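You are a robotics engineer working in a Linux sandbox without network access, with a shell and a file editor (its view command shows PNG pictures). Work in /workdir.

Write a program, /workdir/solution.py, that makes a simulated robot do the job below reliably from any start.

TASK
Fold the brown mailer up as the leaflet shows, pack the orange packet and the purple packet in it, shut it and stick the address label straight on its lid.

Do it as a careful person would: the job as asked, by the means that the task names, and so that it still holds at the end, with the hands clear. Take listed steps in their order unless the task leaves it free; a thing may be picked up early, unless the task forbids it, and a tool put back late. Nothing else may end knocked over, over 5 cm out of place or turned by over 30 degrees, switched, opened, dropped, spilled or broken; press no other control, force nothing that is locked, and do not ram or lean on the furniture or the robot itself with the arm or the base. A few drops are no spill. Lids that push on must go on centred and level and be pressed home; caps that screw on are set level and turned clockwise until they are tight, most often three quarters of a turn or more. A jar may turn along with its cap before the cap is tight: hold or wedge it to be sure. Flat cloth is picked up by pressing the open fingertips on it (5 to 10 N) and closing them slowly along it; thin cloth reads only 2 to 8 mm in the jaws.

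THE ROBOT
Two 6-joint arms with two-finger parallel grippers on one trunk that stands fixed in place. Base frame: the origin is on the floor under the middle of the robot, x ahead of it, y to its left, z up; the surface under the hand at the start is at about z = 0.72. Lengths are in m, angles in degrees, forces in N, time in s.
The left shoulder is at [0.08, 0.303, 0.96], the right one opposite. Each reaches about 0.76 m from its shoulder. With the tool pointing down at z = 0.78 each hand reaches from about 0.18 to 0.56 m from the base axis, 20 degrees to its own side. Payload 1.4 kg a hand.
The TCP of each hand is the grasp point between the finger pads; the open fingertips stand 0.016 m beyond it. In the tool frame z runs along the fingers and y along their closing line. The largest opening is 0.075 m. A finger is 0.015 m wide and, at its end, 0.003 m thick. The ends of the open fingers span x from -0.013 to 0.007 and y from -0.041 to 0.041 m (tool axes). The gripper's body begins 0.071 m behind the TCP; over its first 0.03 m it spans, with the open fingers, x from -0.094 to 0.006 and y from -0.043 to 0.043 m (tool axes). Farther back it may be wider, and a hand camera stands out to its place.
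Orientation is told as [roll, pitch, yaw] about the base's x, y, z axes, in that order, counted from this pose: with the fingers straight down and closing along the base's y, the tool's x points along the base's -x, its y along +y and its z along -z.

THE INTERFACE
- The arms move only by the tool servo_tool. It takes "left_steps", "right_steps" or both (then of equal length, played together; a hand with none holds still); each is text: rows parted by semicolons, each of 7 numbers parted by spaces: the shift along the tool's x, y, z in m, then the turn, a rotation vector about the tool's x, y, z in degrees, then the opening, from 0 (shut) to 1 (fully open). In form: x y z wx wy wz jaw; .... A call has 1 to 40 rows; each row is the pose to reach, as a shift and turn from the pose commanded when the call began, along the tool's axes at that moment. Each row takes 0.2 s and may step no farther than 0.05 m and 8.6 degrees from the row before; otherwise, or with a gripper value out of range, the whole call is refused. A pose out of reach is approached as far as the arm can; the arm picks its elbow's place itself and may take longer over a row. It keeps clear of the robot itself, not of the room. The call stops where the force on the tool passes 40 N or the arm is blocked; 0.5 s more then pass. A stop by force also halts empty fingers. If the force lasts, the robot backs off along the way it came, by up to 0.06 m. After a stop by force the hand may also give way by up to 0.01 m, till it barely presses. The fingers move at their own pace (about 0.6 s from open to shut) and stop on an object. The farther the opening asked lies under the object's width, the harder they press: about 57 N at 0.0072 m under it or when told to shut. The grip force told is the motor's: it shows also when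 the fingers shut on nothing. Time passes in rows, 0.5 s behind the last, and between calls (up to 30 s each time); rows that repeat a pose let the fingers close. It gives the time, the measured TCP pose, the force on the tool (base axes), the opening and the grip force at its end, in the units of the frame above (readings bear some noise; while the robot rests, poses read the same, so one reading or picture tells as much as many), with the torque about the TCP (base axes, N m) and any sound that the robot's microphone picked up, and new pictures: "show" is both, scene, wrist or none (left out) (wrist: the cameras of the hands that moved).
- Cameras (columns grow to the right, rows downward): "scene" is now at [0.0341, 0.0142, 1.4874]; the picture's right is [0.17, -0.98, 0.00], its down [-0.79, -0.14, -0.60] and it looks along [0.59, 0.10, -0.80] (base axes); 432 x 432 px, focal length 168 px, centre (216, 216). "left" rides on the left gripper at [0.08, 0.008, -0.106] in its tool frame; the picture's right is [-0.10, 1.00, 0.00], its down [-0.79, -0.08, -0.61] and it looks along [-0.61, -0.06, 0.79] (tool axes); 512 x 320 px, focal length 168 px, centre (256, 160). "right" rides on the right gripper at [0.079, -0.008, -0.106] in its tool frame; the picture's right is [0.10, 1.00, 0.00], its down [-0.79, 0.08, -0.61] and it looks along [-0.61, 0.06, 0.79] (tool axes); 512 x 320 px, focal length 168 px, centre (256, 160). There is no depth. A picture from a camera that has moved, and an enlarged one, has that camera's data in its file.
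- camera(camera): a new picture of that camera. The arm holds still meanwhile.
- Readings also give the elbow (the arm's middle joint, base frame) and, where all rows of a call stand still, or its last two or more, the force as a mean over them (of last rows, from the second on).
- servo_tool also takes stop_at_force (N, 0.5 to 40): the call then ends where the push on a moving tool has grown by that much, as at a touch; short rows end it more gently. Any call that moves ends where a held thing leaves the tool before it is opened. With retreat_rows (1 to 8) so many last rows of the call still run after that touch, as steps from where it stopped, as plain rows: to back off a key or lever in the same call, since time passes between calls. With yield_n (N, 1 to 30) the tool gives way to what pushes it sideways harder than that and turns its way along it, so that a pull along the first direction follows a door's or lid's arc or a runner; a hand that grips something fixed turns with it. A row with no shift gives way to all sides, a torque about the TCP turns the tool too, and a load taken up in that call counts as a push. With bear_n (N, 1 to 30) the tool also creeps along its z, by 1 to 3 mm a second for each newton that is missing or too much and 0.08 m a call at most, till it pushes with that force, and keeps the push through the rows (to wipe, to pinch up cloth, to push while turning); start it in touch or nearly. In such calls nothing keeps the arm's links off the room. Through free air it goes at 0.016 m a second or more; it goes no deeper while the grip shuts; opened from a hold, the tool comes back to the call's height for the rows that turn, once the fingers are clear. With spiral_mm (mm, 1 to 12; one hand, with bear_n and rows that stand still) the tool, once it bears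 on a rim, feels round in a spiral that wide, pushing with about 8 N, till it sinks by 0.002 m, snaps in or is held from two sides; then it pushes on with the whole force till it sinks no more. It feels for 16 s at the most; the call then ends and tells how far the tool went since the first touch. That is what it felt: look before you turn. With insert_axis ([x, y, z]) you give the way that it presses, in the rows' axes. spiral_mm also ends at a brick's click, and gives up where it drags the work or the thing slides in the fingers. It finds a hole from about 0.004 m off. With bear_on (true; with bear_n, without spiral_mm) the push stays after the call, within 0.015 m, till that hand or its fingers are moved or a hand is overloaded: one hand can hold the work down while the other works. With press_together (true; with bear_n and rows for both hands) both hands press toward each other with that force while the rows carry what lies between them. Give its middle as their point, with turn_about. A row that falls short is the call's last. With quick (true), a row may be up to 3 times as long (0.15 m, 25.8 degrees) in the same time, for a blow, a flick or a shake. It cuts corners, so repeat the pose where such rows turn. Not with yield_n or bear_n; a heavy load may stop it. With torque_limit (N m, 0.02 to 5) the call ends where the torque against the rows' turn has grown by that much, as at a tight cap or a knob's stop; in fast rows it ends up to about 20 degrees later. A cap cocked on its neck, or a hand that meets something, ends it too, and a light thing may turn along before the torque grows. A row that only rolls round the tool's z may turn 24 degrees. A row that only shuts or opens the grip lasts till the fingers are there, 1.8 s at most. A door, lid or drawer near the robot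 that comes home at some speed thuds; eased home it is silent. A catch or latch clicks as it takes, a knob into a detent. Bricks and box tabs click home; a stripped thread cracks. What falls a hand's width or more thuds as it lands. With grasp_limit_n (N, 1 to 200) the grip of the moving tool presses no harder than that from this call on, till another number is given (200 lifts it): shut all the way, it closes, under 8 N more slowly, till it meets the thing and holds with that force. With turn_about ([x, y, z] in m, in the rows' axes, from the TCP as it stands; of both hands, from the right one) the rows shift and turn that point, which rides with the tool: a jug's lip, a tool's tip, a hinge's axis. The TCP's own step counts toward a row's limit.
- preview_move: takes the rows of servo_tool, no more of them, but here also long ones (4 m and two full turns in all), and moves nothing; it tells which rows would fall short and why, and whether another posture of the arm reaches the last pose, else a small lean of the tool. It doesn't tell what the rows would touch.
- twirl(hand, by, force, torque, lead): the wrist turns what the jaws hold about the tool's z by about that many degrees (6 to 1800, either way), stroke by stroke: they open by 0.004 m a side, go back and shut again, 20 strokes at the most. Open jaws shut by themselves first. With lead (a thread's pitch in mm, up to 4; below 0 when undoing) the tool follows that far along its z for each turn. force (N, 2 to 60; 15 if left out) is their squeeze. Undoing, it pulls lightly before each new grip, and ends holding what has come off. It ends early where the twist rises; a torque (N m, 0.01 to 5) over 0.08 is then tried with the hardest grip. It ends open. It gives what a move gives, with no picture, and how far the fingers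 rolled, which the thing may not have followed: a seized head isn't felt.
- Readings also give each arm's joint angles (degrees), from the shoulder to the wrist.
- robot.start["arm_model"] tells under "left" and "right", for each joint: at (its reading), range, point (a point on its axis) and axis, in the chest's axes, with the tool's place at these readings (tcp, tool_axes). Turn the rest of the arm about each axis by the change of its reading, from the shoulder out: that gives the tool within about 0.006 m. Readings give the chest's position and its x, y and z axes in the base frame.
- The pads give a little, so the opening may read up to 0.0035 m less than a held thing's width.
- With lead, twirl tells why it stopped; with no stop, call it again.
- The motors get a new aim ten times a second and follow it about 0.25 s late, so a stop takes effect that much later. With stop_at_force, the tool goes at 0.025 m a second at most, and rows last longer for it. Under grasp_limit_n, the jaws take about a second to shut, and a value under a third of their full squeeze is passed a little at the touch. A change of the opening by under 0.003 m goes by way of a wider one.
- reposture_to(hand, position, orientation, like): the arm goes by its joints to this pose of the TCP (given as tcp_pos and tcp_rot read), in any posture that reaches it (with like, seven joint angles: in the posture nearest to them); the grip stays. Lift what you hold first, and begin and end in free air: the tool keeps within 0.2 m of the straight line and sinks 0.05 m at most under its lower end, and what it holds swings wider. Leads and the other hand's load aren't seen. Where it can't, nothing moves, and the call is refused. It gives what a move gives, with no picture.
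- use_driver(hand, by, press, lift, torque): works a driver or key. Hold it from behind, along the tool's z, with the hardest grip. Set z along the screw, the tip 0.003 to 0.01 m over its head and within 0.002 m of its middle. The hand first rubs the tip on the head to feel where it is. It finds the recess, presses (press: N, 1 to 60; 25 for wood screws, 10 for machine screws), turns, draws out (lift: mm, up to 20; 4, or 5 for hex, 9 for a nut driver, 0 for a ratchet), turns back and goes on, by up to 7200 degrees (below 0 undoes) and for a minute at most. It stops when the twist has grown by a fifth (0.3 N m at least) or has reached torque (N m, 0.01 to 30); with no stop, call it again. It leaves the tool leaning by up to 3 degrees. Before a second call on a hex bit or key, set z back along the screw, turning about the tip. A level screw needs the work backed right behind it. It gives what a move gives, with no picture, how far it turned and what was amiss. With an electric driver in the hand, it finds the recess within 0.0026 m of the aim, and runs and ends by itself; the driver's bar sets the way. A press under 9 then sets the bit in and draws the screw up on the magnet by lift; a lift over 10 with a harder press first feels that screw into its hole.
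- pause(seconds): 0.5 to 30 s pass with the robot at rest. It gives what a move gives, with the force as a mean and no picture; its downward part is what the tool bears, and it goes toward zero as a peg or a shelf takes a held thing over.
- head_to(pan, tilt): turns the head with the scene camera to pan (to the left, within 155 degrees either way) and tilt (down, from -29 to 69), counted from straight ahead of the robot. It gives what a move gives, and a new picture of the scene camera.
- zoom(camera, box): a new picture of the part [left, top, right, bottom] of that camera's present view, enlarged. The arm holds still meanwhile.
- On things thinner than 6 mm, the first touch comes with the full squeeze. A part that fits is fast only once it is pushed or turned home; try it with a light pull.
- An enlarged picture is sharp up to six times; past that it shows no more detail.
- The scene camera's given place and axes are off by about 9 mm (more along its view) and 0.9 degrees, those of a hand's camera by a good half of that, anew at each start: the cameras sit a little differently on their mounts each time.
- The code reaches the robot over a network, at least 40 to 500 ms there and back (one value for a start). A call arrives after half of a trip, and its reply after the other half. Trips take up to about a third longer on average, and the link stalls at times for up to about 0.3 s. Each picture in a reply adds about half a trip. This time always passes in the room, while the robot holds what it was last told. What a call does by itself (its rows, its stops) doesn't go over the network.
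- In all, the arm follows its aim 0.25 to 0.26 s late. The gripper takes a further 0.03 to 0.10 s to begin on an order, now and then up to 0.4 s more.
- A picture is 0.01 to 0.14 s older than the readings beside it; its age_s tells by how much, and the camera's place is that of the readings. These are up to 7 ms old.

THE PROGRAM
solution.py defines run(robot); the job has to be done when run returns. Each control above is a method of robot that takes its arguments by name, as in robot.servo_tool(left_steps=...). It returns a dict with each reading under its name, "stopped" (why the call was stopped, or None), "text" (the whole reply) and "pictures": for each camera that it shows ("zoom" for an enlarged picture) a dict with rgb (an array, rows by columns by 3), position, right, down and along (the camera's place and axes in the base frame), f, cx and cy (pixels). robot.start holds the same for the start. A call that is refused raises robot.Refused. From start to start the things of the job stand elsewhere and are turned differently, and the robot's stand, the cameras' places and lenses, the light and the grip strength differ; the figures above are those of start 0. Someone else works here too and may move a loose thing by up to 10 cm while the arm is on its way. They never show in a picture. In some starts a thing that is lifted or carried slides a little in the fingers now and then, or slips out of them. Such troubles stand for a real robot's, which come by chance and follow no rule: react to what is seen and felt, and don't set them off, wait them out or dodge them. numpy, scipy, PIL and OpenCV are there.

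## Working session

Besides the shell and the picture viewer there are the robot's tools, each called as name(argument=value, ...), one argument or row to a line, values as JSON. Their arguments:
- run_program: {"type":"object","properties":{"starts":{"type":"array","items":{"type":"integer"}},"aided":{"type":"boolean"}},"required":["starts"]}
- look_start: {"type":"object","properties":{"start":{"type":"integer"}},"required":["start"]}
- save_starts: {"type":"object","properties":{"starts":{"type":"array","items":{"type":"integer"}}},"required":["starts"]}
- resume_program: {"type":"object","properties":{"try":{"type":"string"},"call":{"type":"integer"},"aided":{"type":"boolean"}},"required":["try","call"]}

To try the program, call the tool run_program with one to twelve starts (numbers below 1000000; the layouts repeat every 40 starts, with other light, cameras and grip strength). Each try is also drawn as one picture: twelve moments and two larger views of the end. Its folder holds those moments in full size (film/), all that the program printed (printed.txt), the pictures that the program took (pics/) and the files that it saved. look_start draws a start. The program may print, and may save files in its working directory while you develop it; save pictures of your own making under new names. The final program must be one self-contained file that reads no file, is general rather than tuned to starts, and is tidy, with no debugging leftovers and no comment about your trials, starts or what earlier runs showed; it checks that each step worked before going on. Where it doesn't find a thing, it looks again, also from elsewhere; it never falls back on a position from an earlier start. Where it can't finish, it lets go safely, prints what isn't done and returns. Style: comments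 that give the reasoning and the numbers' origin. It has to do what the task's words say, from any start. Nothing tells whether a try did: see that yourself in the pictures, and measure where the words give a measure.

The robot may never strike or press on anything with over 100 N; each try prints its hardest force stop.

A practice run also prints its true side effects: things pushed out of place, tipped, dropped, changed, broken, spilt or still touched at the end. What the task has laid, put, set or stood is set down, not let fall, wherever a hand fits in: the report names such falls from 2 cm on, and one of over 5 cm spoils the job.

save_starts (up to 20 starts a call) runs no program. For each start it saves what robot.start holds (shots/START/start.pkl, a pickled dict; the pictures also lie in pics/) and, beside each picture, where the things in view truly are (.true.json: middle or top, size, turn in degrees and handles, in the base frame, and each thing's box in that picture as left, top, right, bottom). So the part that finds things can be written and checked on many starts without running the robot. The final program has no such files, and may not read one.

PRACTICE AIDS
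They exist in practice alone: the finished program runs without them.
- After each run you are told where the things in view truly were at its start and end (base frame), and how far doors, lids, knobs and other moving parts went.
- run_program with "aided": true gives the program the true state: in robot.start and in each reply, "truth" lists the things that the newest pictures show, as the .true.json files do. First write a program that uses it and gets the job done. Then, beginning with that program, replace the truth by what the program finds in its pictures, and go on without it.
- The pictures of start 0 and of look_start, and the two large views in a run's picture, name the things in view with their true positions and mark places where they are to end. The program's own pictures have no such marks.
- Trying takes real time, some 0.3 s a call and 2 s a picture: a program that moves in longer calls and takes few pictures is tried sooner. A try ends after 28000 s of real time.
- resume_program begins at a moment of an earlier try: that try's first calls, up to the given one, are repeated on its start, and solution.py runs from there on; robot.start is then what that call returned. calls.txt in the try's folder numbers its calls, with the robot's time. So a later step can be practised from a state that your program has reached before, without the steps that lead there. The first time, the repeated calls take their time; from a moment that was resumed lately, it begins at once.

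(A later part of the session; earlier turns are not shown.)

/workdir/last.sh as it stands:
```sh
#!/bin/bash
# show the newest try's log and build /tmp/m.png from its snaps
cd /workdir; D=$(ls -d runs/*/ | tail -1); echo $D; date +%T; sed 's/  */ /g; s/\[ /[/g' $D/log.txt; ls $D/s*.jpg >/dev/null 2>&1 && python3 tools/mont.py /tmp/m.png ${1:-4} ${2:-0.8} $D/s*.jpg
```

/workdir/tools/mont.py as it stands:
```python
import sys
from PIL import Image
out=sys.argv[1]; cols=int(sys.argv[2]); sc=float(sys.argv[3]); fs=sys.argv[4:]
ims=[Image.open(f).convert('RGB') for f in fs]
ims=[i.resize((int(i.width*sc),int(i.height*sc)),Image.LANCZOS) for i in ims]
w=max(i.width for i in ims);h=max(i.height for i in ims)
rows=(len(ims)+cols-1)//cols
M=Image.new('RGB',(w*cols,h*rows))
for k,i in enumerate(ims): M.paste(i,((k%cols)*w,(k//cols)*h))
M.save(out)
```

resume_program(
  try="006_start1",
  call=25,
  aided=true,
)

```text
start 1: the program ran to its end; ended at 63 s after 6 calls; force stops 1, the hardest at 40 N; side effects: ord mailer is still touched; ord mailer front is still touched; picture: runs/025_start1/film.png
truly, at the start (base frame, m): brown mailer middle [0.414, -0.024, 0.721], turned -91.0 degrees; orange packet middle [0.505, 0.259, 0.728], turned 54.0 degrees; brown mailer inside top [0.418, -0.024, 0.723], turned -91.0 degrees; purple packet middle [0.601, 0.2, 0.728], turned 85.0 degrees; address label middle [0.459, -0.368, 0.795], turned -84.0 degrees; brown mailer right front ear middle [0.333, -0.125, 0.721], turned to -0.0 degrees (shut 90.0, open 0.0); pin cap middle [0.38, 0.535, 0.738], turned -47.0 degrees; brown mailer right wall top middle [0.412, -0.166, 0.721], turned to 0.0 degrees (shut 90.0, open 0.0); brown mailer right outer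 wall middle [0.412, -0.135, 0.721], turned to -0.0 degrees (shut 90.0, open 0.0); brown mailer right inner wall middle [0.411, -0.196, 0.721], turned to 0.0 degrees (shut 90.0, open 0.0); brown mailer front wall middle [0.334, -0.023, 0.721], turned to 0.0 degrees (shut 90.0, open 0.0); wooden hub middle [0.39, 0.615, 0.746], turned -118.0 degrees; axle cap middle [0.445, 0.534, 0.742], turned 81.0 degrees; brown mailer right back ear middle [0.491, -0.128, 0.721], turned to 0.0 degrees (shut 90.0, open 0.0); bobbin cradle middle [0.465, 0.58, 0.73], turned -90.0 degrees; brown mailer back wall middle [0.494, -0.025, 0.721], turned to -0.0 degrees (shut 90.0, open 0.0)
truly, at the end (base frame, m): brown mailer middle [0.41, -0.024, 0.722], turned -91.0 degrees; orange packet middle [0.505, 0.259, 0.728], turned 54.0 degrees; brown mailer inside top [0.414, -0.024, 0.723], turned -91.0 degrees; purple packet middle [0.601, 0.2, 0.728], turned 85.0 degrees; brown mailer right front ear middle [0.331, -0.125, 0.728], turned to 0.0 degrees (shut 90.0, open 0.0); brown mailer front wall middle [0.332, -0.022, 0.728], turned to 14.6 degrees (shut 90.0, open 0.0); brown mailer right outer wall middle [0.408, -0.135, 0.722], turned to 0.5 degrees (shut 90.0, open 0.0); brown mailer right wall top middle [0.408, -0.166, 0.722], turned to -0.0 degrees (shut 90.0, open 0.0); brown mailer right inner wall middle [0.407, -0.196, 0.722], turned to -0.0 degrees (shut 90.0, open 0.0); brown mailer left front ear middle [0.335, 0.08, 0.728], turned to -0.0 degrees (shut 90.0, open 0.0); brown mailer right back ear middle [0.487, -0.128, 0.722], turned to 0.2 degrees (shut 90.0, open 0.0); brown mailer back wall middle [0.491, -0.025, 0.722], turned to -0.0 degrees (shut 90.0, open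 0.0); brown mailer left outer wall middle [0.412, 0.087, 0.722], turned to 0.1 degrees (shut 90.0, open 0.0); brown mailer left wall top middle [0.413, 0.118, 0.722], turned to -0.0 degrees (shut 90.0, open 0.0); brown mailer left back ear middle [0.491, 0.077, 0.722], turned to 0.0 degrees (shut 90.0, open 0.0); brown mailer left inner wall middle [0.414, 0.148, 0.722], turned to 0.0 degrees (shut 90.0, open 0.0)
truly, parts that move: brown mailer right front ear turns from 90 (shut) to 0 (open) degrees: -0 at the start, -0 to -0 on the way, 0 at the end; brown mailer right wall top turns from 90 (shut) to 0 (open) degrees: 0 at the start, 0 to 0 on the way, -0 at the end; brown mailer right outer wall turns from 90 (shut) to 0 (open) degrees: -0 at the start, -0 to 0.5 on the way, 0.5 at the end; brown mailer right inner wall turns from 90 (shut) to 0 (open) degrees: 0 at the start, 0 to 0 on the way, -0 at the end; brown mailer front wall turns from 90 (shut) to 0 (open) degrees: 0 at the start, 0 to 14.6 on the way, 14.6 at the end; brown mailer right back ear turns from 90 (shut) to 0 (open) degrees: 0 at the start, 0 to 0.2 on the way, 0.2 at the end; brown mailer back wall turns from 90 (shut) to 0 (open) degrees: -0 at the start, -0 to -0 on the way, -0 at the end; brown mailer left inner wall turns from 90 (shut) to 0 (open) degrees: 0 at the start, 0 to 0 on the way, 0 at the end
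```

```bash
cd /workdir && ./last.sh 3 0.8
```

```text
runs/025_start1/
16:39:46
#25 t42 d[0 0 0] 
#29 t58 leant d[0 -3 0] F=15 |r [52.2 -70.3 14.4] e[8 -28 24] F[2 -7 15] w48.2
#30 t60 back d[0 -3 0] |r [52.6 -88.3 4.6] e[0 -8 12] F[-2 -4 28] w73.7
 ! 31 stopped in row 3 (right hand): the force on the tool passed its limit at 40 N (the readings are from after the stop); the commanded pose is now the measured one
EXC AssertionError() [('main', "raise_front_wall(bench,'right')"), ('raise_front_wall', 'bench.go({hand: [pinning(-3, 74)] + [pinning(-3, 48)] * 4 + '), ('go', 'return self.rig.move(step, **options, **{'), ('move', 'stopped = self.send({hand: path[first:first + 40] for hand, ')]
```

View /tmp/m.png

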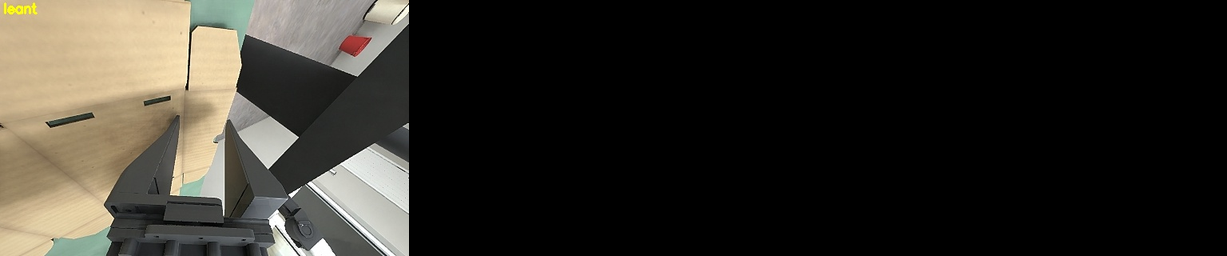

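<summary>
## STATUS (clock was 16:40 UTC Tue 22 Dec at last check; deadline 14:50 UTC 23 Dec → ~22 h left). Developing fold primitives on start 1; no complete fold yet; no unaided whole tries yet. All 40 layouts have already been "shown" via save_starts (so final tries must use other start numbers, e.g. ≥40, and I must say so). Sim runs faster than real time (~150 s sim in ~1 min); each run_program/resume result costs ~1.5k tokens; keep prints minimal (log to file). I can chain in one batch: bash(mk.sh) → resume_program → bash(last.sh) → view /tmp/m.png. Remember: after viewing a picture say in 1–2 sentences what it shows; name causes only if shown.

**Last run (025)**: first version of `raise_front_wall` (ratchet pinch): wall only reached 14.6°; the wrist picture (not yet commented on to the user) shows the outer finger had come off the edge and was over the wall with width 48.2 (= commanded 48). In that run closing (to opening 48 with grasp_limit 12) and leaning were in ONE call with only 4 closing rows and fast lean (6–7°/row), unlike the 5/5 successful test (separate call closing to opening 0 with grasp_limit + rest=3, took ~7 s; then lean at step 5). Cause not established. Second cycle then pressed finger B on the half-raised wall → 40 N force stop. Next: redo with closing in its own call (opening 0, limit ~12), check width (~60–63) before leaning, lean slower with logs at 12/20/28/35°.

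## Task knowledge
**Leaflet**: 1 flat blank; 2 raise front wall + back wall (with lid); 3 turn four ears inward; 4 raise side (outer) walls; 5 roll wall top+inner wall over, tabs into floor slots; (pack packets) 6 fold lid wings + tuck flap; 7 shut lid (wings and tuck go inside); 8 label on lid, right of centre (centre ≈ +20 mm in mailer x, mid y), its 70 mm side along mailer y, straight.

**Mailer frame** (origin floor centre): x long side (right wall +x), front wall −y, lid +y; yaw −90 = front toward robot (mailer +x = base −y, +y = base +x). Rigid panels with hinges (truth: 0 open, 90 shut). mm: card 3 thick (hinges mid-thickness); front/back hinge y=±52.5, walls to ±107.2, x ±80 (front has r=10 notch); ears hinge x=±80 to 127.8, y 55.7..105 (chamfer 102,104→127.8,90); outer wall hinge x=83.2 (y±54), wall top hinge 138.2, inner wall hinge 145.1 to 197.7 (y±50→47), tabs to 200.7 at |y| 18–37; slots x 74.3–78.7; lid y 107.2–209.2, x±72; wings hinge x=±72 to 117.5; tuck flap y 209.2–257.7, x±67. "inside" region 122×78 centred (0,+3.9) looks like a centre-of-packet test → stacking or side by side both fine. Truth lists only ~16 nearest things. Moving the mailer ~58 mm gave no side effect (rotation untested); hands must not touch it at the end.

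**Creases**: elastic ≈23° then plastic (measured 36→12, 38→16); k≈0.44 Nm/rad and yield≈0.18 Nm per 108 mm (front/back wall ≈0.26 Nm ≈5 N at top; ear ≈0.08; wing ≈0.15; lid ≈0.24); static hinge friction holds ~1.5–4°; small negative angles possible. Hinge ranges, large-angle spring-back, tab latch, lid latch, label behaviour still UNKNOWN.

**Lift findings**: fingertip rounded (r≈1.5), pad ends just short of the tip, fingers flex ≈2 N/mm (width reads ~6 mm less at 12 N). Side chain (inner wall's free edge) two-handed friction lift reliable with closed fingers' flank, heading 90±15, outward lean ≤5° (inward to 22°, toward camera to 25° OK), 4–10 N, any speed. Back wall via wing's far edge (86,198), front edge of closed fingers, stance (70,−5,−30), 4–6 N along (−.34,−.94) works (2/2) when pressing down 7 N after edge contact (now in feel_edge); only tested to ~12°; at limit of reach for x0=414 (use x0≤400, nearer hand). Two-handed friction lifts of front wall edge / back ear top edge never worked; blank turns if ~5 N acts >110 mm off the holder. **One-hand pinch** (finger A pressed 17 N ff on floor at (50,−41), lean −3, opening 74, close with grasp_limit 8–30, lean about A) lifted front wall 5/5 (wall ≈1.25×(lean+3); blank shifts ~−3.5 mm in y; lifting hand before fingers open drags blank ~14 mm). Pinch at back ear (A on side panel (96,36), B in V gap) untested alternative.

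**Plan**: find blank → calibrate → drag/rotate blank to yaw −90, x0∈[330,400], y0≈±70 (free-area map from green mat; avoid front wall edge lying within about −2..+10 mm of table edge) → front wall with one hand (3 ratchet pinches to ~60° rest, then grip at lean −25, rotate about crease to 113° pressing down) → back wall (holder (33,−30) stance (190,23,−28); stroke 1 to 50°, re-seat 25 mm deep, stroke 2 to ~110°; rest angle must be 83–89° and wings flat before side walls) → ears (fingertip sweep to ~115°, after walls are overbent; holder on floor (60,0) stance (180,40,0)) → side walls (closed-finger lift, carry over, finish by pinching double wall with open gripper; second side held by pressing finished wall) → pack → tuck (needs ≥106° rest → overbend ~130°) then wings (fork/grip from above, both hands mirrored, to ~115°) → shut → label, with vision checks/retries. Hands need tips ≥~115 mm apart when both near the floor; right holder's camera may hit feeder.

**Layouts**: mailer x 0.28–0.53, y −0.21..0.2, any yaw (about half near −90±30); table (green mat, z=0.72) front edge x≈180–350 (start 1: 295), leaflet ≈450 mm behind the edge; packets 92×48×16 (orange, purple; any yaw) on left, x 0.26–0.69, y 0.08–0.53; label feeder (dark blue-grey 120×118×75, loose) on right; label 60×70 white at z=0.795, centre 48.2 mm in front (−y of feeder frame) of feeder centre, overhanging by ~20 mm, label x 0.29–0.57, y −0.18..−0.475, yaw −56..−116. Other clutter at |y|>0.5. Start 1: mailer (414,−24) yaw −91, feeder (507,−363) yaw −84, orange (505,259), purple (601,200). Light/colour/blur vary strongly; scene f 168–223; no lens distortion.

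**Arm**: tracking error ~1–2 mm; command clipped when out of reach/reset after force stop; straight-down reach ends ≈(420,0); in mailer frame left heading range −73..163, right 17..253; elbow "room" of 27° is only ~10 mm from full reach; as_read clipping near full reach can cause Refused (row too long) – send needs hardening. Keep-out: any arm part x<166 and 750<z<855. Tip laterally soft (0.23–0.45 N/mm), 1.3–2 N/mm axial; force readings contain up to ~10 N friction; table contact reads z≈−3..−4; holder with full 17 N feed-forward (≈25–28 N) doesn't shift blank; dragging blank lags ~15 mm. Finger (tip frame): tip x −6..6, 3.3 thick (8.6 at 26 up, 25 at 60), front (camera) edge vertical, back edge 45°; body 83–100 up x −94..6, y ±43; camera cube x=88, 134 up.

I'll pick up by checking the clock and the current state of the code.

```bash
cd /workdir && ls && wc -l src/* dev/*.py && cat mk.sh last.sh
```

```text
dev
last.sh
mk.sh
pics
runs
shots
solution.py
src
start0
tools
   94 src/10_geometry.py
   60 src/20_kinematics.py
   89 src/30_vision.py
   80 src/40_blank.py
   18 src/45_panels.py
  123 src/50_rig.py
   53 src/60_calibrate.py
   69 src/70_bench.py
   64 src/72_walls.py
   27 dev/base0.py
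   63 dev/design.py
   26 dev/dry.py
    4 dev/e1.py
   25 dev/e2.py
   55 dev/fit0.py
   27 dev/handmodel.py
   74 dev/harness.py
    3 dev/lib.py
  954 total
#!/bin/bash
# dev build: src + harness + experiment
cd /workdir; cat src/*.py dev/harness.py "$@" > solution.py; python3 -c "exec(open('solution.py').read())"
python3 dev/dry.py
#!/bin/bash
# show the newest try's log and build /tmp/m.png from its snaps
cd /workdir; D=$(ls -d runs/*/ | tail -1); echo $D; date +%T; sed 's/  */ /g; s/\[ /[/g' $D/log.txt; ls $D/s*.jpg >/dev/null 2>&1 && python3 tools/mont.py /tmp/m.png ${1:-4} ${2:-0.8} $D/s*.jpg
```

```bash
cd /workdir && cat src/10_geometry.py src/50_rig.py src/70_bench.py src/72_walls.py
```

```text
import cv2
import numpy as np
from scipy.ndimage import gaussian_filter, map_coordinates
from scipy.optimize import least_squares
from scipy.spatial.transform import Rotation

MM = 0.001
TABLE_Z = 720.0                     # from the task's text
HANDS = ("left", "right")
X, Y, Z = np.eye(3)


class Failed(Exception):
    """A step could not be done, even after looking and trying again."""


# ---------------------------------------------------------------- geometry

def sin(degrees):
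    return np.sin(np.radians(degrees))


def cos(degrees):
    return np.cos(np.radians(degrees))


def atan2(y, x):
    return np.degrees(np.arctan2(y, x))


def wrap(degrees, period=360):
    return (degrees + period / 2) % period - period / 2


def unit(v):
    v = np.asarray(v, float)
    return v / np.linalg.norm(v, axis=-1, keepdims=True)


def blend(at, table):
    """Linear interpolation between the rows of a table {where: row}."""
    return np.array([np.interp(at, list(table), column) for column in zip(*table.values())])


def rx(a):
    c, s = cos(a), sin(a)
    return np.array([[1, 0, 0], [0, c, -s], [0, s, c]])


def ry(a):
    c, s = cos(a), sin(a)
    return np.array([[c, 0, s], [0, 1, 0], [-s, 0, c]])


def rz(a):
    c, s = cos(a), sin(a)
    return np.array([[c, -s, 0], [s, c, 0], [0, 0, 1]])


def turn(vector):
    """Rotation matrix of a rotation vector in degrees."""
    return cv2.Rodrigues(np.radians(np.asarray(vector, float)))[0]


def turn_vector(matrix):
    return Rotation.from_matrix(matrix).as_rotvec(degrees=True)


class Pose:
    """A frame: its origin p, in mm like all lengths here, and its axes as the columns of R."""

    def __init__(self, p=(0, 0, 0), R=np.eye(3)):
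        self.p, self.R = np.array(p, float), np.array(R, float)

    def __matmul__(self, other):
        if isinstance(other, Pose):
            return Pose(self.p + self.R @ other.p, self.R @ other.R)
        return np.asarray(other, float) @ self.R.T + self.p

    def inverse(self):
        return Pose(-self.R.T @ self.p, self.R.T)

    def shifted(self, by):
        return Pose(self.p + by, self.R)

    def toward(self, other, share):
        return Pose(self.p + share * (other.p - self.p),
                    self.R @ turn(share * turn_vector(self.R.T @ other.R)))

    @property
    def yaw(self):
        return atan2(self.R[1, 0], self.R[0, 0])


# ----------------------------------------------------------------- the rig

FULL_OPENING = 75.0


def hand_at(p, heading, lean=0.0, toward=0.0):
    """Fingertips at p, pointing down, with the gripper's body on the `heading` side of them and
    its camera opposite; then the whole hand leant by `lean` to the side `toward`."""
    return Pose(p, turn(lean * np.array([-sin(toward), cos(toward), 0])) @ rz(heading) @ FINGERS_DOWN)


class Arm:
    """One arm's commanded pose, and what tells its true pose from the one that it reads."""

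    def __init__(self, hand):
        self.hand = hand
        self.offsets = np.zeros(6)      # true joint angles less those read
        self.mount = None               # the camera's true pose in the tips' frame
        self.command = None
        self.opening = FULL_OPENING

    def true(self, read):
        return forward(self.hand, inverse(self.hand, read) + self.offsets)

    def as_read(self, true):
        q = inverse(self.hand, true) - self.offsets
        return forward(self.hand, np.clip(q, JOINT_LOW + 1, JOINT_HIGH - 1))


class Rig:
    """Both arms and the cameras, addressed in true poses of the base frame."""

    def __init__(self, robot):
        self.robot = robot
        self.reply = robot.start
        self.head = None                # the scene camera's calibrated pose
        self.arms = {hand: Arm(hand) for hand in HANDS}
        for hand, arm in self.arms.items():
            arm.command = self.read(hand)
            arm.mount = arm.command.inverse() @ Picture(robot.start["pictures"][hand]).pose

    def read(self, hand):
        roll, pitch, yaw = self.reply[hand + "_tcp_rot"]
        R = rz(yaw) @ ry(pitch) @ rx(roll) @ FINGERS_DOWN
        return Pose(np.array(self.reply[hand + "_tcp_pos"]) / MM, R) @ TCP_TO_TIP

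    def tip(self, hand):
        return self.arms[hand].true(self.read(hand))

    def aim(self, hand):
        return self.arms[hand].true(self.arms[hand].command)

    def width(self, hand):
        return self.reply[hand + "_grip_width"] / MM

    def move(self, step=25.0, rest=0, left=None, right=None, **options):
        """Go through each hand's waypoints, the n-th of both together, at most `step` mm a row.

        A waypoint is a pose or (pose, opening). Returns why the robot stopped short, or None.
        """
        paths = {hand: path if isinstance(path, list) else [path]
                 for hand, path in zip(HANDS, (left, right)) if path is not None}
        rows = {hand: [(self.aim(hand), self.arms[hand].opening)] for hand in paths}
        for index in range(max(map(len, paths.values()))):
            legs, count = {}, 1
            for hand, path in paths.items():
                start, goal = rows[hand][-1], path[min(index, len(path) - 1)]
                legs[hand] = start, goal = start, (goal if isinstance(goal, tuple) else (goal, start[1]))
                angle = np.linalg.norm(turn_vector(start[0].R.T @ goal[0].R))
                # A row may turn 8.6 degrees; the fingers need three rows for their whole way.
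                count = max(count, np.linalg.norm(goal[0].p - start[0].p) / step,
                            angle / min(8, step), abs(goal[1] - start[1]) / 25)
            for hand, (start, goal) in legs.items():
                rows[hand] += [(start[0].toward(goal[0], s), start[1] + s * (goal[1] - start[1]))
                               for s in np.linspace(0, 1, int(np.ceil(count)) + 1)[1:]]
        rows = {hand: path[1:] + path[-1:] * rest for hand, path in rows.items()}
        for first in range(0, len(next(iter(rows.values()))), 40):
            stopped = self.send({hand: path[first:first + 40] for hand, path in rows.items()}, options)
            if stopped:
                return stopped
        return None

    def send(self, rows, options):
        steps = {}
        for hand, path in rows.items():
            arm = self.arms[hand]
            back, lines = arm.command.inverse(), []
            for pose, arm.opening in path:
                arm.command = arm.as_read(pose)
                shift = back @ arm.command @ TCP_TO_TIP.inverse()
                row = [*(shift.p + TCP_TO_TIP.p) * MM, *turn_vector(shift.R), arm.opening / FULL_OPENING]
                lines.append(" ".join(f"{value:.5f}" for value in row))
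            steps[hand + "_steps"] = "; ".join(lines)
        self.reply = self.robot.servo_tool(**steps, **options)
        for hand in rows:
            # Rows count from the robot's own command, which stays where a cut-short move ended.
            if self.reply["stopped"] or f"{hand} hand out of reach" in self.reply["text"]:
                self.arms[hand].command = self.read(hand)
        return self.reply["stopped"]

    def hand_picture(self, hand):
        picture = Picture(self.robot.camera(camera=hand)["pictures"][hand])
        picture.pose = self.tip(hand) @ self.arms[hand].mount
        return picture

    def aim_head(self):
        self.overview = Picture(self.robot.head_to(pan=0, tilt=60)["pictures"]["scene"])
        self.head = self.overview.pose

    def head_picture(self, middle, radius):
        """An enlarged scene picture of everything within `radius` of the point `middle`."""
        column, row = self.overview.project(np.array(middle, float), self.head)
        half = self.overview.f * radius / np.linalg.norm(middle - self.head.p)
        box = np.clip([column - half, row - half, column + half, row + half], 0, 431)
        picture = Picture(self.robot.zoom(camera="scene", box=[int(v) for v in box])["pictures"]["zoom"])
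        picture.pose = self.head
        return picture

    def park(self, *hands):
        """Out of the scene camera's view of the work, high over everything on the table."""
        self.move(40, **{hand: hand_at((300, 370 * SIDE[hand], 930), 0) for hand in hands})


# --------------------------------------------------------------- the bench

def stance(heading, out=0.0, back=0.0):
    """A hand's axes over the mailer: see hand_at; it leans `out` toward +x and `back` toward +y."""
    return hand_at((0, 0, 0), heading, np.hypot(out, back), atan2(back, out)).R


def placed(point, axes, spot=(0, 0, 0)):
    """The hand pose with these axes that brings `spot`, in the tips' frame, to `point`."""
    return Pose(point - axes @ spot, axes)


def flank(side, depth):
    """A spot on the outer face of a shut finger, which is 3.3 mm thick and tapers by 1 in 5."""
    return np.array([0, side * (3.3 + 0.2 * depth), -depth])


def front_edge(depth):
    return np.array([6.0, 0, -depth])


class Bench:
    """Moves in the mailer's frame. They are written for the right hand and mirrored for the left."""

    def __init__(self, rig, box):
        self.rig, self.box = rig, box

    @staticmethod
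    def mirrored(hand, pose):
        flip = -SIDE[hand]
        return Pose(pose.p * (flip, 1, 1), np.diag([flip, 1, 1]) @ pose.R @ np.diag([1, flip, 1]))

    def tip(self, hand):
        return self.mirrored(hand, self.box.inverse() @ self.rig.tip(hand))

    def waypoint(self, hand, pose, opening=0.0, force=(0, 0, 0)):
        force = self.box.R @ (np.array(force) * (-SIDE[hand], 1, 1))
        return pushing(hand, self.box @ self.mirrored(hand, pose), force), opening

    def go(self, paths, step=25.0, **options):
        """`paths` gives each hand's waypoints: a pose (fingers shut), or (pose, opening[, force])."""
        return self.rig.move(step, **options, **{
            hand: [self.waypoint(hand, *(point if isinstance(point, tuple) else (point,))) for point in path]
            for hand, path in paths.items()})

    def hold_down(self, hand, pose, opening=0.0):
        """Pin the mailer to the table. The tips bear first, so that leaning on does not drag it."""
        self.go({hand: [(pose.shifted(-2 * Z), opening, (0, 0, -f)) for f in (0, 17)]}, 5)

    def feel_edge(self, hand, pose, force, opening=0.0):
        """Feel for the table, then along it for the edge expected at `pose`; returns how far off they are."""
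        way = unit(force)
        self.go({hand: [(pose.shifted(z * Z - 7 * way), opening) for z in (6, -8)]}, 5)
        level = (self.tip(hand).p - pose.p) * Z
        self.go({hand: [(pose.shifted(level - 7 * way), opening), (pose.shifted(level + 3 * way), opening, force),
                        (pose.shifted(level + 3 * way), opening, force - 7 * Z)]}, 6)
        return level + way * ((self.tip(hand).p - pose.p) @ way)

    def push_to(self, hand, pose, force, opening=0.0):
        """Lean on with the soft joints until the tips are really at `pose`."""
        way, lead = unit(force), 0.0
        for _ in range(5):
            short = (pose.p - self.tip(hand).p) @ way
            if short < 0.8:
                return
            lead += short
            self.go({hand: [(pose.shifted(lead * way), opening, force)]}, 5)


# ------------------------------------------------------ front and back walls

SPRING_BACK = 23.0                  # degrees that a crease gives back when it is let go
HOLD = (0, 0, -18)                  # N; the table's friction then bears the other hand's push
OTHER = {"left": "right", "right": "left"}


def raise_back_wall(bench, hand):
    """Lift the lid by its far edge, and swing it on until the back wall's crease has set upright."""
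    holder, held = OTHER[hand], Pose((33, -30, CARD), stance(190, 23, -28))

    def on_edge(angle, depth, clear=0.0):
        # The lid's own crease bears 0.7 of the back wall's bend, which does not set it.
        wing = folded("wing", {"back": angle, "lid": 0.7 * min(angle, SPRING_BACK) * (clear == 0)})
        axes = stance(*blend(angle, {0: (70, -5, -30), 25: (70, -5, -30), 50: (75, 5, -28), 100: (85, 12, -8)}))
        return placed(wing @ (86, 198 + clear, 0), axes, front_edge(depth))

    start = on_edge(0, 0, 8)
    bench.go({holder: [held.shifted(60 * Z), held.shifted(12 * Z)], hand: [start.shifted(60 * Z), start.shifted(12 * Z)]})
    bench.hold_down(holder, held)
    level = bench.feel_edge(hand, on_edge(0, 0), (-1.5, -4.2, 0))
    log(level);dbg(bench, "felt", hand, holder,cam=hand)
    bench.go({hand: [(on_edge(a, 0).shifted(level), 0, (-0.34 * f, -0.94 * f, 0))
                                              for a, f in ((0, 4.5), (4, 4.5), (12, 4), (23, 4), (36, 3.5), (50, 3))]}, 10)
    dbg(bench, "50", hand, holder, cam="scene")
    rest = 50 - SPRING_BACK
    bench.go({hand: [on_edge(50, 0, 15), on_edge(rest, 25, 12), on_edge(rest, 25, 1)]}, 15)
    dbg(bench, "seat", hand, holder)
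    bench.go({hand: [(on_edge(a, 25), 0, (0, -2, 0)) for a in (35, 50, 65, 80, 95, 108)]}, 15)
    dbg(bench, "108", hand, holder)
    bench.push_to(hand, on_edge(90 + SPRING_BACK, 25), (0, -2, 0))
    dbg(bench, "113", hand, holder, cam="scene")
    bench.go({hand: [on_edge(95, 25), on_edge(80, 20, 1), on_edge(80, -15, 1).shifted(30 * X)]}, 15)
    dbg(bench, "off", hand, holder, cam="scene")


def raise_front_wall(bench, hand):
    """Ratchet the wall up between one finger on the floor and one at its edge, then grip and set it."""
    def pinning(lean, opening):
        pose = placed((50, -41, CARD - 2), stance(180, 8, lean), (0, -35, 0))
        return pose, opening, (0, 0, -17)

    def gripping(angle, radius=14):
        point = folded("front", {"front": angle}) @ (55, -52.5 - radius, CARD / 2)
        return Pose(point, stance(180, 15, angle - 90))

    start = placed((50, -41, CARD), stance(180, 8, -3), (0, -37, 0))
    bench.go({hand: [(start.shifted(z * Z), 74) for z in (50, 10)]})
    bench.hold_down(hand, start, 74)
    for _ in range(3):
        bench.go({hand: [pinning(-3, 74)] + [pinning(-3, 48)] * 4 + [pinning(a, 48) for a in (3, 9, 15, 22, 29, 35, 35)]}, grasp_limit_n=12)
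        dbg(bench, "leant", hand, cam=hand)
        bench.go({hand: [pinning(35, 75)] * 2 + [pinning(a, 75) for a in (20, 5)]})
        dbg(bench, "back", hand)
    bench.go({hand: [(pinning(0, 75)[0], 75), (pinning(0, 75)[0].shifted(15 * Z), 75), (gripping(65, 18), 44), (gripping(65), 30)]}, grasp_limit_n=200)
    dbg(bench, "astride", hand, cam=hand)
    bench.go({hand: [gripping(65)] * 3})
    dbg(bench, "gripped", hand)
    bench.go({hand: [(gripping(a), 0, (0, 0, -6)) for a in (73, 81, 89, 97, 105, 113)]})
    dbg(bench, "113", hand, cam=hand)
    bench.go({hand: [gripping(92), (gripping(92), 30), (gripping(92), 30), (gripping(92, 75), 30)]})
    dbg(bench, "off", hand, cam=hand)
```

```bash
cd /workdir && cat src/20_kinematics.py src/30_vision.py src/40_blank.py src/45_panels.py src/60_calibrate.py
```

```text
# -------------------------------------------------------------- kinematics
# Link lengths are those of robot.start["arm_model"]. Hand poses are those of the
# fingertips, 16 mm beyond the TCP, since all folding is done with the tips.

TCP_TO_TIP = Pose((0, 0, 16))
WRIST_TO_TIP = np.array([44.0, 0, 182.3])
TOOL_AT_ZERO = np.array([[0, 0, 1], [0, 1, 0], [-1, 0, 0.0]])
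FINGERS_DOWN = np.diag([-1.0, 1, -1])
UPPER_ARM, FOREARM, FOREARM_RISE = 264.0, np.hypot(245, 60), atan2(60, 245)
JOINT_LOW = np.array([-140, -88, -72, -88, -88, -118])
JOINT_HIGH = np.array([140, 118, 85, 88, 88, 118])
SIDE = {"left": 1, "right": -1}


def arm_base(hand):
    return np.array([60.0, 300 * SIDE[hand], 960])


def forward(hand, q):
    """Tip pose for six joint angles (counted alike for both arms)."""
    pitch = q[1] + q[2] + q[3]
    wrist = (20 * X + ry(q[1]) @ (0, 0, UPPER_ARM) + ry(q[1] + q[2]) @ (245, 0, 60)
             + ry(pitch) @ (74, 0, 0))
    R = rz(q[0]) @ ry(pitch) @ rz(q[4]) @ rx(q[5]) @ TOOL_AT_ZERO
    return Pose(arm_base(hand) + rz(q[0]) @ wrist + R @ WRIST_TO_TIP, R)


def inverse(hand, tip):
    """Joint angles, elbow up, for a tip pose. Beyond reach the elbow comes out past its limit."""
    wrist = tip.p - tip.R @ WRIST_TO_TIP - arm_base(hand)
    pan = atan2(wrist[1], wrist[0])
    M = rz(-pan) @ tip.R @ TOOL_AT_ZERO.T
    pitch = 90 + wrap(atan2(-M[2, 0], M[0, 0]) - 90)
    sway = np.degrees(np.arcsin(np.clip(M[1, 0], -1, 1)))
    roll = atan2(-M[1, 2], M[1, 1])
    out, _, up = rz(-pan) @ wrist - 20 * X - ry(pitch) @ (74, 0, 0)
    bend = np.degrees(np.arccos(np.clip(
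        (out ** 2 + up ** 2 - UPPER_ARM ** 2 - FOREARM ** 2) / (2 * UPPER_ARM * FOREARM), -1, 1)))
    shoulder = atan2(out, up) - atan2(FOREARM * sin(bend), UPPER_ARM + FOREARM * cos(bend))
    elbow = bend - 90 + FOREARM_RISE
    return np.array([pan, shoulder, elbow, pitch - shoulder - elbow, sway, roll])


def joint_room(hand, tip):
    """Degrees that the joint nearest its limit has left; negative when out of reach."""
    q = inverse(hand, tip)
    return min((q - JOINT_LOW).min(), (JOINT_HIGH - q).min())


JOINT_STIFFNESS = np.array([220, 220, 220, 15, 15, 10.0])      # N m per radian, measured by pushing


def pushing(hand, tip, force):
    """The pose to command so that the soft joints leave the tips at `tip`, pushing with `force` N."""
    q = inverse(hand, tip)
    here = forward(hand, q).p
    levers = np.array([forward(hand, q + nudge).p - here for nudge in 0.01 * np.eye(6)]) / np.radians(0.01)
    return forward(hand, q + np.degrees(levers @ force * MM / JOINT_STIFFNESS))


# ---------------------------------------------------------------- pictures

class Picture:
    """A picture with its pinhole camera; `pose` may be replaced by a calibrated one."""

    def __init__(self, data):
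        self.rgb = np.asarray(data["rgb"], np.float32)
        axes = np.column_stack([data["right"], data["down"], data["along"]])
        self.pose = Pose(np.array(data["position"]) / MM, Rotation.from_matrix(axes).as_matrix())
        self.f = data["f"]
        self.centre = np.array([data["cx"], data["cy"]]) - 0.5
        self.smooth = gaussian_filter(self.rgb, (0.7, 0.7, 0))
        red, green, _ = np.moveaxis(self.smooth, -1, 0)
        # Card is redder and the mat greener than grey, however bright the light is.
        self.redness = (red - green) / (red + green + 10)

    def project(self, points, pose=None):
        seen = (pose or self.pose).inverse() @ points
        return seen[..., :2] / np.maximum(seen[..., 2:], 1) * self.f + self.centre

    def rays(self, pixels):
        flat = (np.asarray(pixels, float) - self.centre) / self.f
        return np.concatenate([flat, np.ones_like(flat[..., :1])], -1) @ self.pose.R.T

    def on_level(self, pixels, z):
        rays = self.rays(pixels)
        return self.pose.p + rays * (z - self.pose.p[2]) / rays[..., 2:]

    def holds(self, pixels, margin=3):
        size = np.array(self.rgb.shape[1::-1])
        return ((pixels >= margin) & (pixels < size - 1 - margin)).all(-1)

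    def from_above(self, image, frame, xs, ys, z=0):
        """`image` resampled on a grid in a plane of `frame`; rows follow ys, columns xs."""
        gx, gy = np.meshgrid(xs, ys)
        pixels = self.project(frame @ np.stack([gx, gy, np.full(gx.shape, z)], -1))
        return cv2.remap(image, pixels.astype(np.float32), None, cv2.INTER_LINEAR)


def sample(image, pixels):
    if image.ndim == 3:
        return np.stack([sample(image[..., c], pixels) for c in range(image.shape[2])], -1)
    return map_coordinates(image, [pixels[..., 1], pixels[..., 0]], order=1, mode="nearest")


def points_along(lines, spacing, inset=0.0):
    """Points on polylines, kept `inset` from each corner, and the lines' directions there."""
    points, directions = [], []
    for line in lines:
        for a, b in zip(np.array(line, float), np.array(line[1:], float)):
            length = np.linalg.norm(b - a)
            if length > 2 * inset:
                for s in np.linspace(inset, length - inset, max(2, int(length / spacing))):
                    points.append(a + (b - a) * s / length)
                    directions.append((b - a) / length)
    return np.array(points), np.array(directions)


def edge_in_picture(picture, points, directions, pose=None):
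    """Pixels of points on edges, and the unit normals of those edges in the picture."""
    pixels = picture.project(points, pose)
    along = unit(picture.project(points + 0.1 * directions, pose) - pixels + 1e-12)
    return pixels, np.stack([-along[..., 1], along[..., 0]], -1)


# Outline of one open finger as its hand's camera sees it, in the fingertips' frame.
FINGER_OUTLINE = np.array([(3.2, 50.2, -33.3), (4.2, 46.1, -25.9), (4.8, 40.9, 1.2), (6, 37.5, -1),
                           (-6, 38.1, 1.5), (-32.5, 39.4, -23)])


def camera_shift_from_fingers(pictures, mount):
    """How far a hand's camera sits from its given mount, by where it sees the open fingers."""
    points, directions = points_along([FINGER_OUTLINE, FINGER_OUTLINE * (1, -1, 1)], 1.0, 0.3)
    _, normals = edge_in_picture(pictures[0], points, directions, mount)
    best = np.zeros(3)
    for step, count in ((1.5, 12), (0.5, 4), (0.15, 4)):
        ticks = np.arange(-count, count + 1) * step
        shifts = best + np.stack(np.meshgrid(ticks, ticks, ticks[::2]), -1).reshape(-1, 3) @ mount.R.T
        pixels = pictures[0].project(points - shifts[:, None], mount).astype(np.float32)
        across = (normals * max(step, 1)).astype(np.float32)
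        score = 0
        for picture in pictures:
            one, other = (cv2.remap(picture.smooth, pixels + s * across, None, cv2.INTER_LINEAR)
                          for s in (1, -1))
            score = score + np.sqrt(np.linalg.norm(one - other, axis=-1)).mean(1)
        best = shifts[score.argmax()]
    return best


# --------------------------------------------------------------- the blank
# The mailer's frame: origin on the table under the middle of its floor, x toward the
# right wall, y toward the lid. Sizes are measured on pictures of the flat blank.

CARD = 3.0
SLOT = [(74.3, 16.5), (74.3, 38.5), (78.7, 38.5), (78.7, 16.5), (74.3, 16.5)]
# Cut edges of the right half, with the card to their left. The narrow slits are left out.
HALF_OUTLINE = [
    [(10, -107), (80, -107)], [(80, -105.2), (102, -103.7), (127.8, -90), (127.8, -59)],
    [(128, -54), (138.2, -54)], [(138.2, -50), (197.7, -47), (197.7, -38)],
    [(197.7, -17), (197.7, 17)], [(197.7, 38), (197.7, 47), (138.2, 50)], [(138.2, 54), (128, 54)],
    [(127.8, 59), (127.8, 90), (102, 103.7), (80, 105.2)], [(117.5, 153), (117.5, 186), (72, 202.5)],
    [(67, 211), (67, 235)], [(45, 257.7), (0, 257.7)],
    SLOT, [(x, -y) for x, y in SLOT[::-1]]]
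BLANK_EDGES = ([[(x, y, CARD / 2) for x, y in line] for line in HALF_OUTLINE]
               + [[(-x, y, CARD / 2) for x, y in line[::-1]] for line in HALF_OUTLINE])
HALF_SHAPE = [(80, -107), (102, -104), (128, -90), (128, -54), (138, -54), (198, -47), (198, 47),
              (138, 54), (128, 54), (128, 90), (102, 104), (76, 108), (98, 124), (117.5, 153),
              (117.5, 186), (72, 203), (67, 240), (50, 258)]
BLANK_SHAPE = np.array(HALF_SHAPE + [(-x, y) for x, y in HALF_SHAPE[::-1]])


def on_table(x, y, yaw):
    return Pose((x, y, TABLE_Z), rz(yaw))


def search_blank(picture):
    """Rough pose of the flat blank: its shape, turned in steps, matched to the view from above."""
    cell = 4
    xs, ys = np.arange(-200, 1100, cell), np.arange(-750, 750, cell)
    redness = picture.from_above(picture.redness, on_table(0, 0, 0), xs, ys)
    middle = redness[np.ix_(abs(ys) < 350, (xs > 250) & (xs < 650))]
    mat, card = np.percentile(middle, [20, 90])
    cardlike = np.clip((redness - (mat + card) / 2) / (card - mat) * 4, -1, 1).astype(np.float32)
    best = (-np.inf,)
    for yaw in range(0, 360, 4):
        shape = np.zeros((151, 151), np.uint8)
        cv2.fillPoly(shape, [np.rint(BLANK_SHAPE @ rz(yaw)[:2, :2].T / cell + 75).astype(np.int32)], 1)
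        template = (2.0 * shape - cv2.dilate(shape, np.ones((11, 11)))).astype(np.float32)
        _, score, _, (column, row) = cv2.minMaxLoc(cv2.matchTemplate(cardlike, template, cv2.TM_CCORR))
        best = max(best, (score / abs(template).sum(), xs[column + 75], ys[row + 75], yaw))
    return on_table(*best[1:]), best[0]


def find_cut_edges(picture, points, directions, pose, reach):
    """Where, within `reach` pixels of each expected edge point, card gives way to the mat."""
    pixels, normals = edge_in_picture(picture, points, directions, pose)
    offsets = np.arange(-reach - 2, reach + 2.01, 0.25)
    probes = pixels[:, None] + normals[:, None] * offsets[:, None]
    red, redness = sample(picture.smooth[..., 0], probes), sample(picture.redness, probes)
    inside = picture.holds(pixels)
    if inside.sum() < 20:
        return pixels, normals, np.zeros(len(pixels), bool)
    mat, card = np.percentile(redness[inside], [10, 85])
    step = ((red[:, 5:-11] - red[:, 11:-5]) * (redness[:, :-16] > 0.3 * mat + 0.7 * card)
            * (np.minimum(redness[:, 16:], redness[:, 12:-4]) < 0.4 * mat + 0.6 * card))
    found = pixels + normals * offsets[8:-8][step.argmax(1)][:, None]
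    return found, normals, inside & (step.max(1) > 8)


def camera_from_edges(picture, pose, edges=BLANK_EDGES, reaches=(25, 15, 8, 4, 3)):
    """The camera's pose in the mailer's frame, refined from `pose`, and how many points fit."""
    points, directions = points_along(edges, 2.5, 2)
    fitting = 0
    for reach in reaches:
        found, normals, good = find_cut_edges(picture, points, directions, pose, reach)
        if good.sum() < 20:
            return pose, 0

        def moved(v):
            return Pose(pose.p + v[:3], turn(v[3:]) @ pose.R)

        def misses(v):
            return ((picture.project(points[good], moved(v)) - found[good]) * normals[good]).sum(1)

        fit = least_squares(misses, np.zeros(6), loss="cauchy", f_scale=reach / 6)
        pose, fitting = moved(fit.x), int((abs(fit.fun) < 1).sum())
    return pose, fitting


# Every panel of the right half or the middle: its parent, a point of its crease on the flat
# blank, and the direction (degrees from x) in which it lies from that crease.
CREASES = {"front": ("floor", (0, -52.5), -90), "back": ("floor", (0, 52.5), 90),
           "lid": ("back", (0, 107.2), 90), "tuck": ("lid", (0, 209.2), 90),
           "front ear": ("front", (80, 0), 0), "back ear": ("back", (80, 0), 0), "wing": ("lid", (72, 0), 0),
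           "outer": ("floor", (83.2, 0), 0), "top": ("outer", (138.2, 0), 0), "inner": ("top", (145.1, 0), 0)}


def folded(panel, angles):
    """Takes points of a panel from the flat blank to where the creases' `angles` put them."""
    if panel == "floor":
        return Pose()
    parent, point, direction = CREASES[panel]
    hinge = np.array([*point, CARD / 2])
    R = turn(angles.get(panel, 0) * np.array([sin(direction), -cos(direction), 0]))
    return folded(parent, angles) @ Pose(hinge - R @ hinge, R)


# ------------------------------------------------------------- calibration

def calibration_views(hand, blank):
    """Poses over the blank that differ enough in roll and lean to tell the joints' errors apart."""
    toward = blank @ (0, 50, 0) - arm_base(hand)
    ahead = atan2(toward[1], toward[0])
    reach = min(np.hypot(*toward[:2]) - 20, 410)
    spot = arm_base(hand) * (1, 1, 0) + (reach * cos(ahead), reach * sin(ahead), TABLE_Z + 110)
    return [hand_at(spot, ahead + SIDE[hand] * roll, lean, ahead + SIDE[hand] * side)
            for roll, lean, side in ((50, 0, 0), (0, 25, 180), (-55, 0, 0), (-10, 25, -110), (20, 25, 110))]


def calibrate(rig, blank):
    """Find the joints' and hand cameras' errors, with the flat blank as the target."""
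    views, shifts = [], {}
    for hand, arm in rig.arms.items():
        pictures, guess = [], blank
        for pose in calibration_views(hand, blank):
            rig.move(40, rest=1, **{hand: (pose, FULL_OPENING)})
            picture = rig.hand_picture(hand)
            pictures.append(picture)
            seen, fitting = camera_from_edges(picture, guess.inverse() @ picture.pose)
            if fitting > 150:
                guess = picture.pose @ seen.inverse()
                views.append((hand, inverse(hand, rig.read(hand)), seen))
        shifts[hand] = camera_shift_from_fingers(pictures, arm.mount)
        rig.park(hand)

    def unpack(v):
        arms = {hand: (part[:6], Pose(rig.arms[hand].mount.p + part[6:9], turn(part[9:]) @ rig.arms[hand].mount.R))
                for hand, part in zip(HANDS, v[3:].reshape(2, 12))}
        return on_table(*(v[:3] + (*blank.p[:2], blank.yaw))), arms

    def misses(v):
        target, arms = unpack(v)
        out = []
        for hand, q, seen in views:
            miss = (target @ seen).inverse() @ forward(hand, q + arms[hand][0]) @ arms[hand][1]
            out += [miss.p, turn_vector(miss.R) / 0.25]
        for hand, part in zip(HANDS, v[3:].reshape(2, 12)):
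            # The fingers fix where the tips lie in the camera's frame, best across its view.
            tips = arms[hand][1].inverse().p - rig.arms[hand].mount.shifted(shifts[hand]).inverse().p
            out += [part[:6] / 1.5, part[9:] / 0.4, tips / (0.3, 0.3, 1.0)]
        return np.concatenate(out)

    fit = least_squares(misses, np.zeros(27), loss="soft_l1", f_scale=2)
    blank, arms = unpack(fit.x)
    for hand, arm in rig.arms.items():
        arm.offsets, arm.mount = arms[hand]
    log("calib", len(views), np.sqrt(np.mean(fit.fun ** 2)), fit.x, shifts)
    return blank
```

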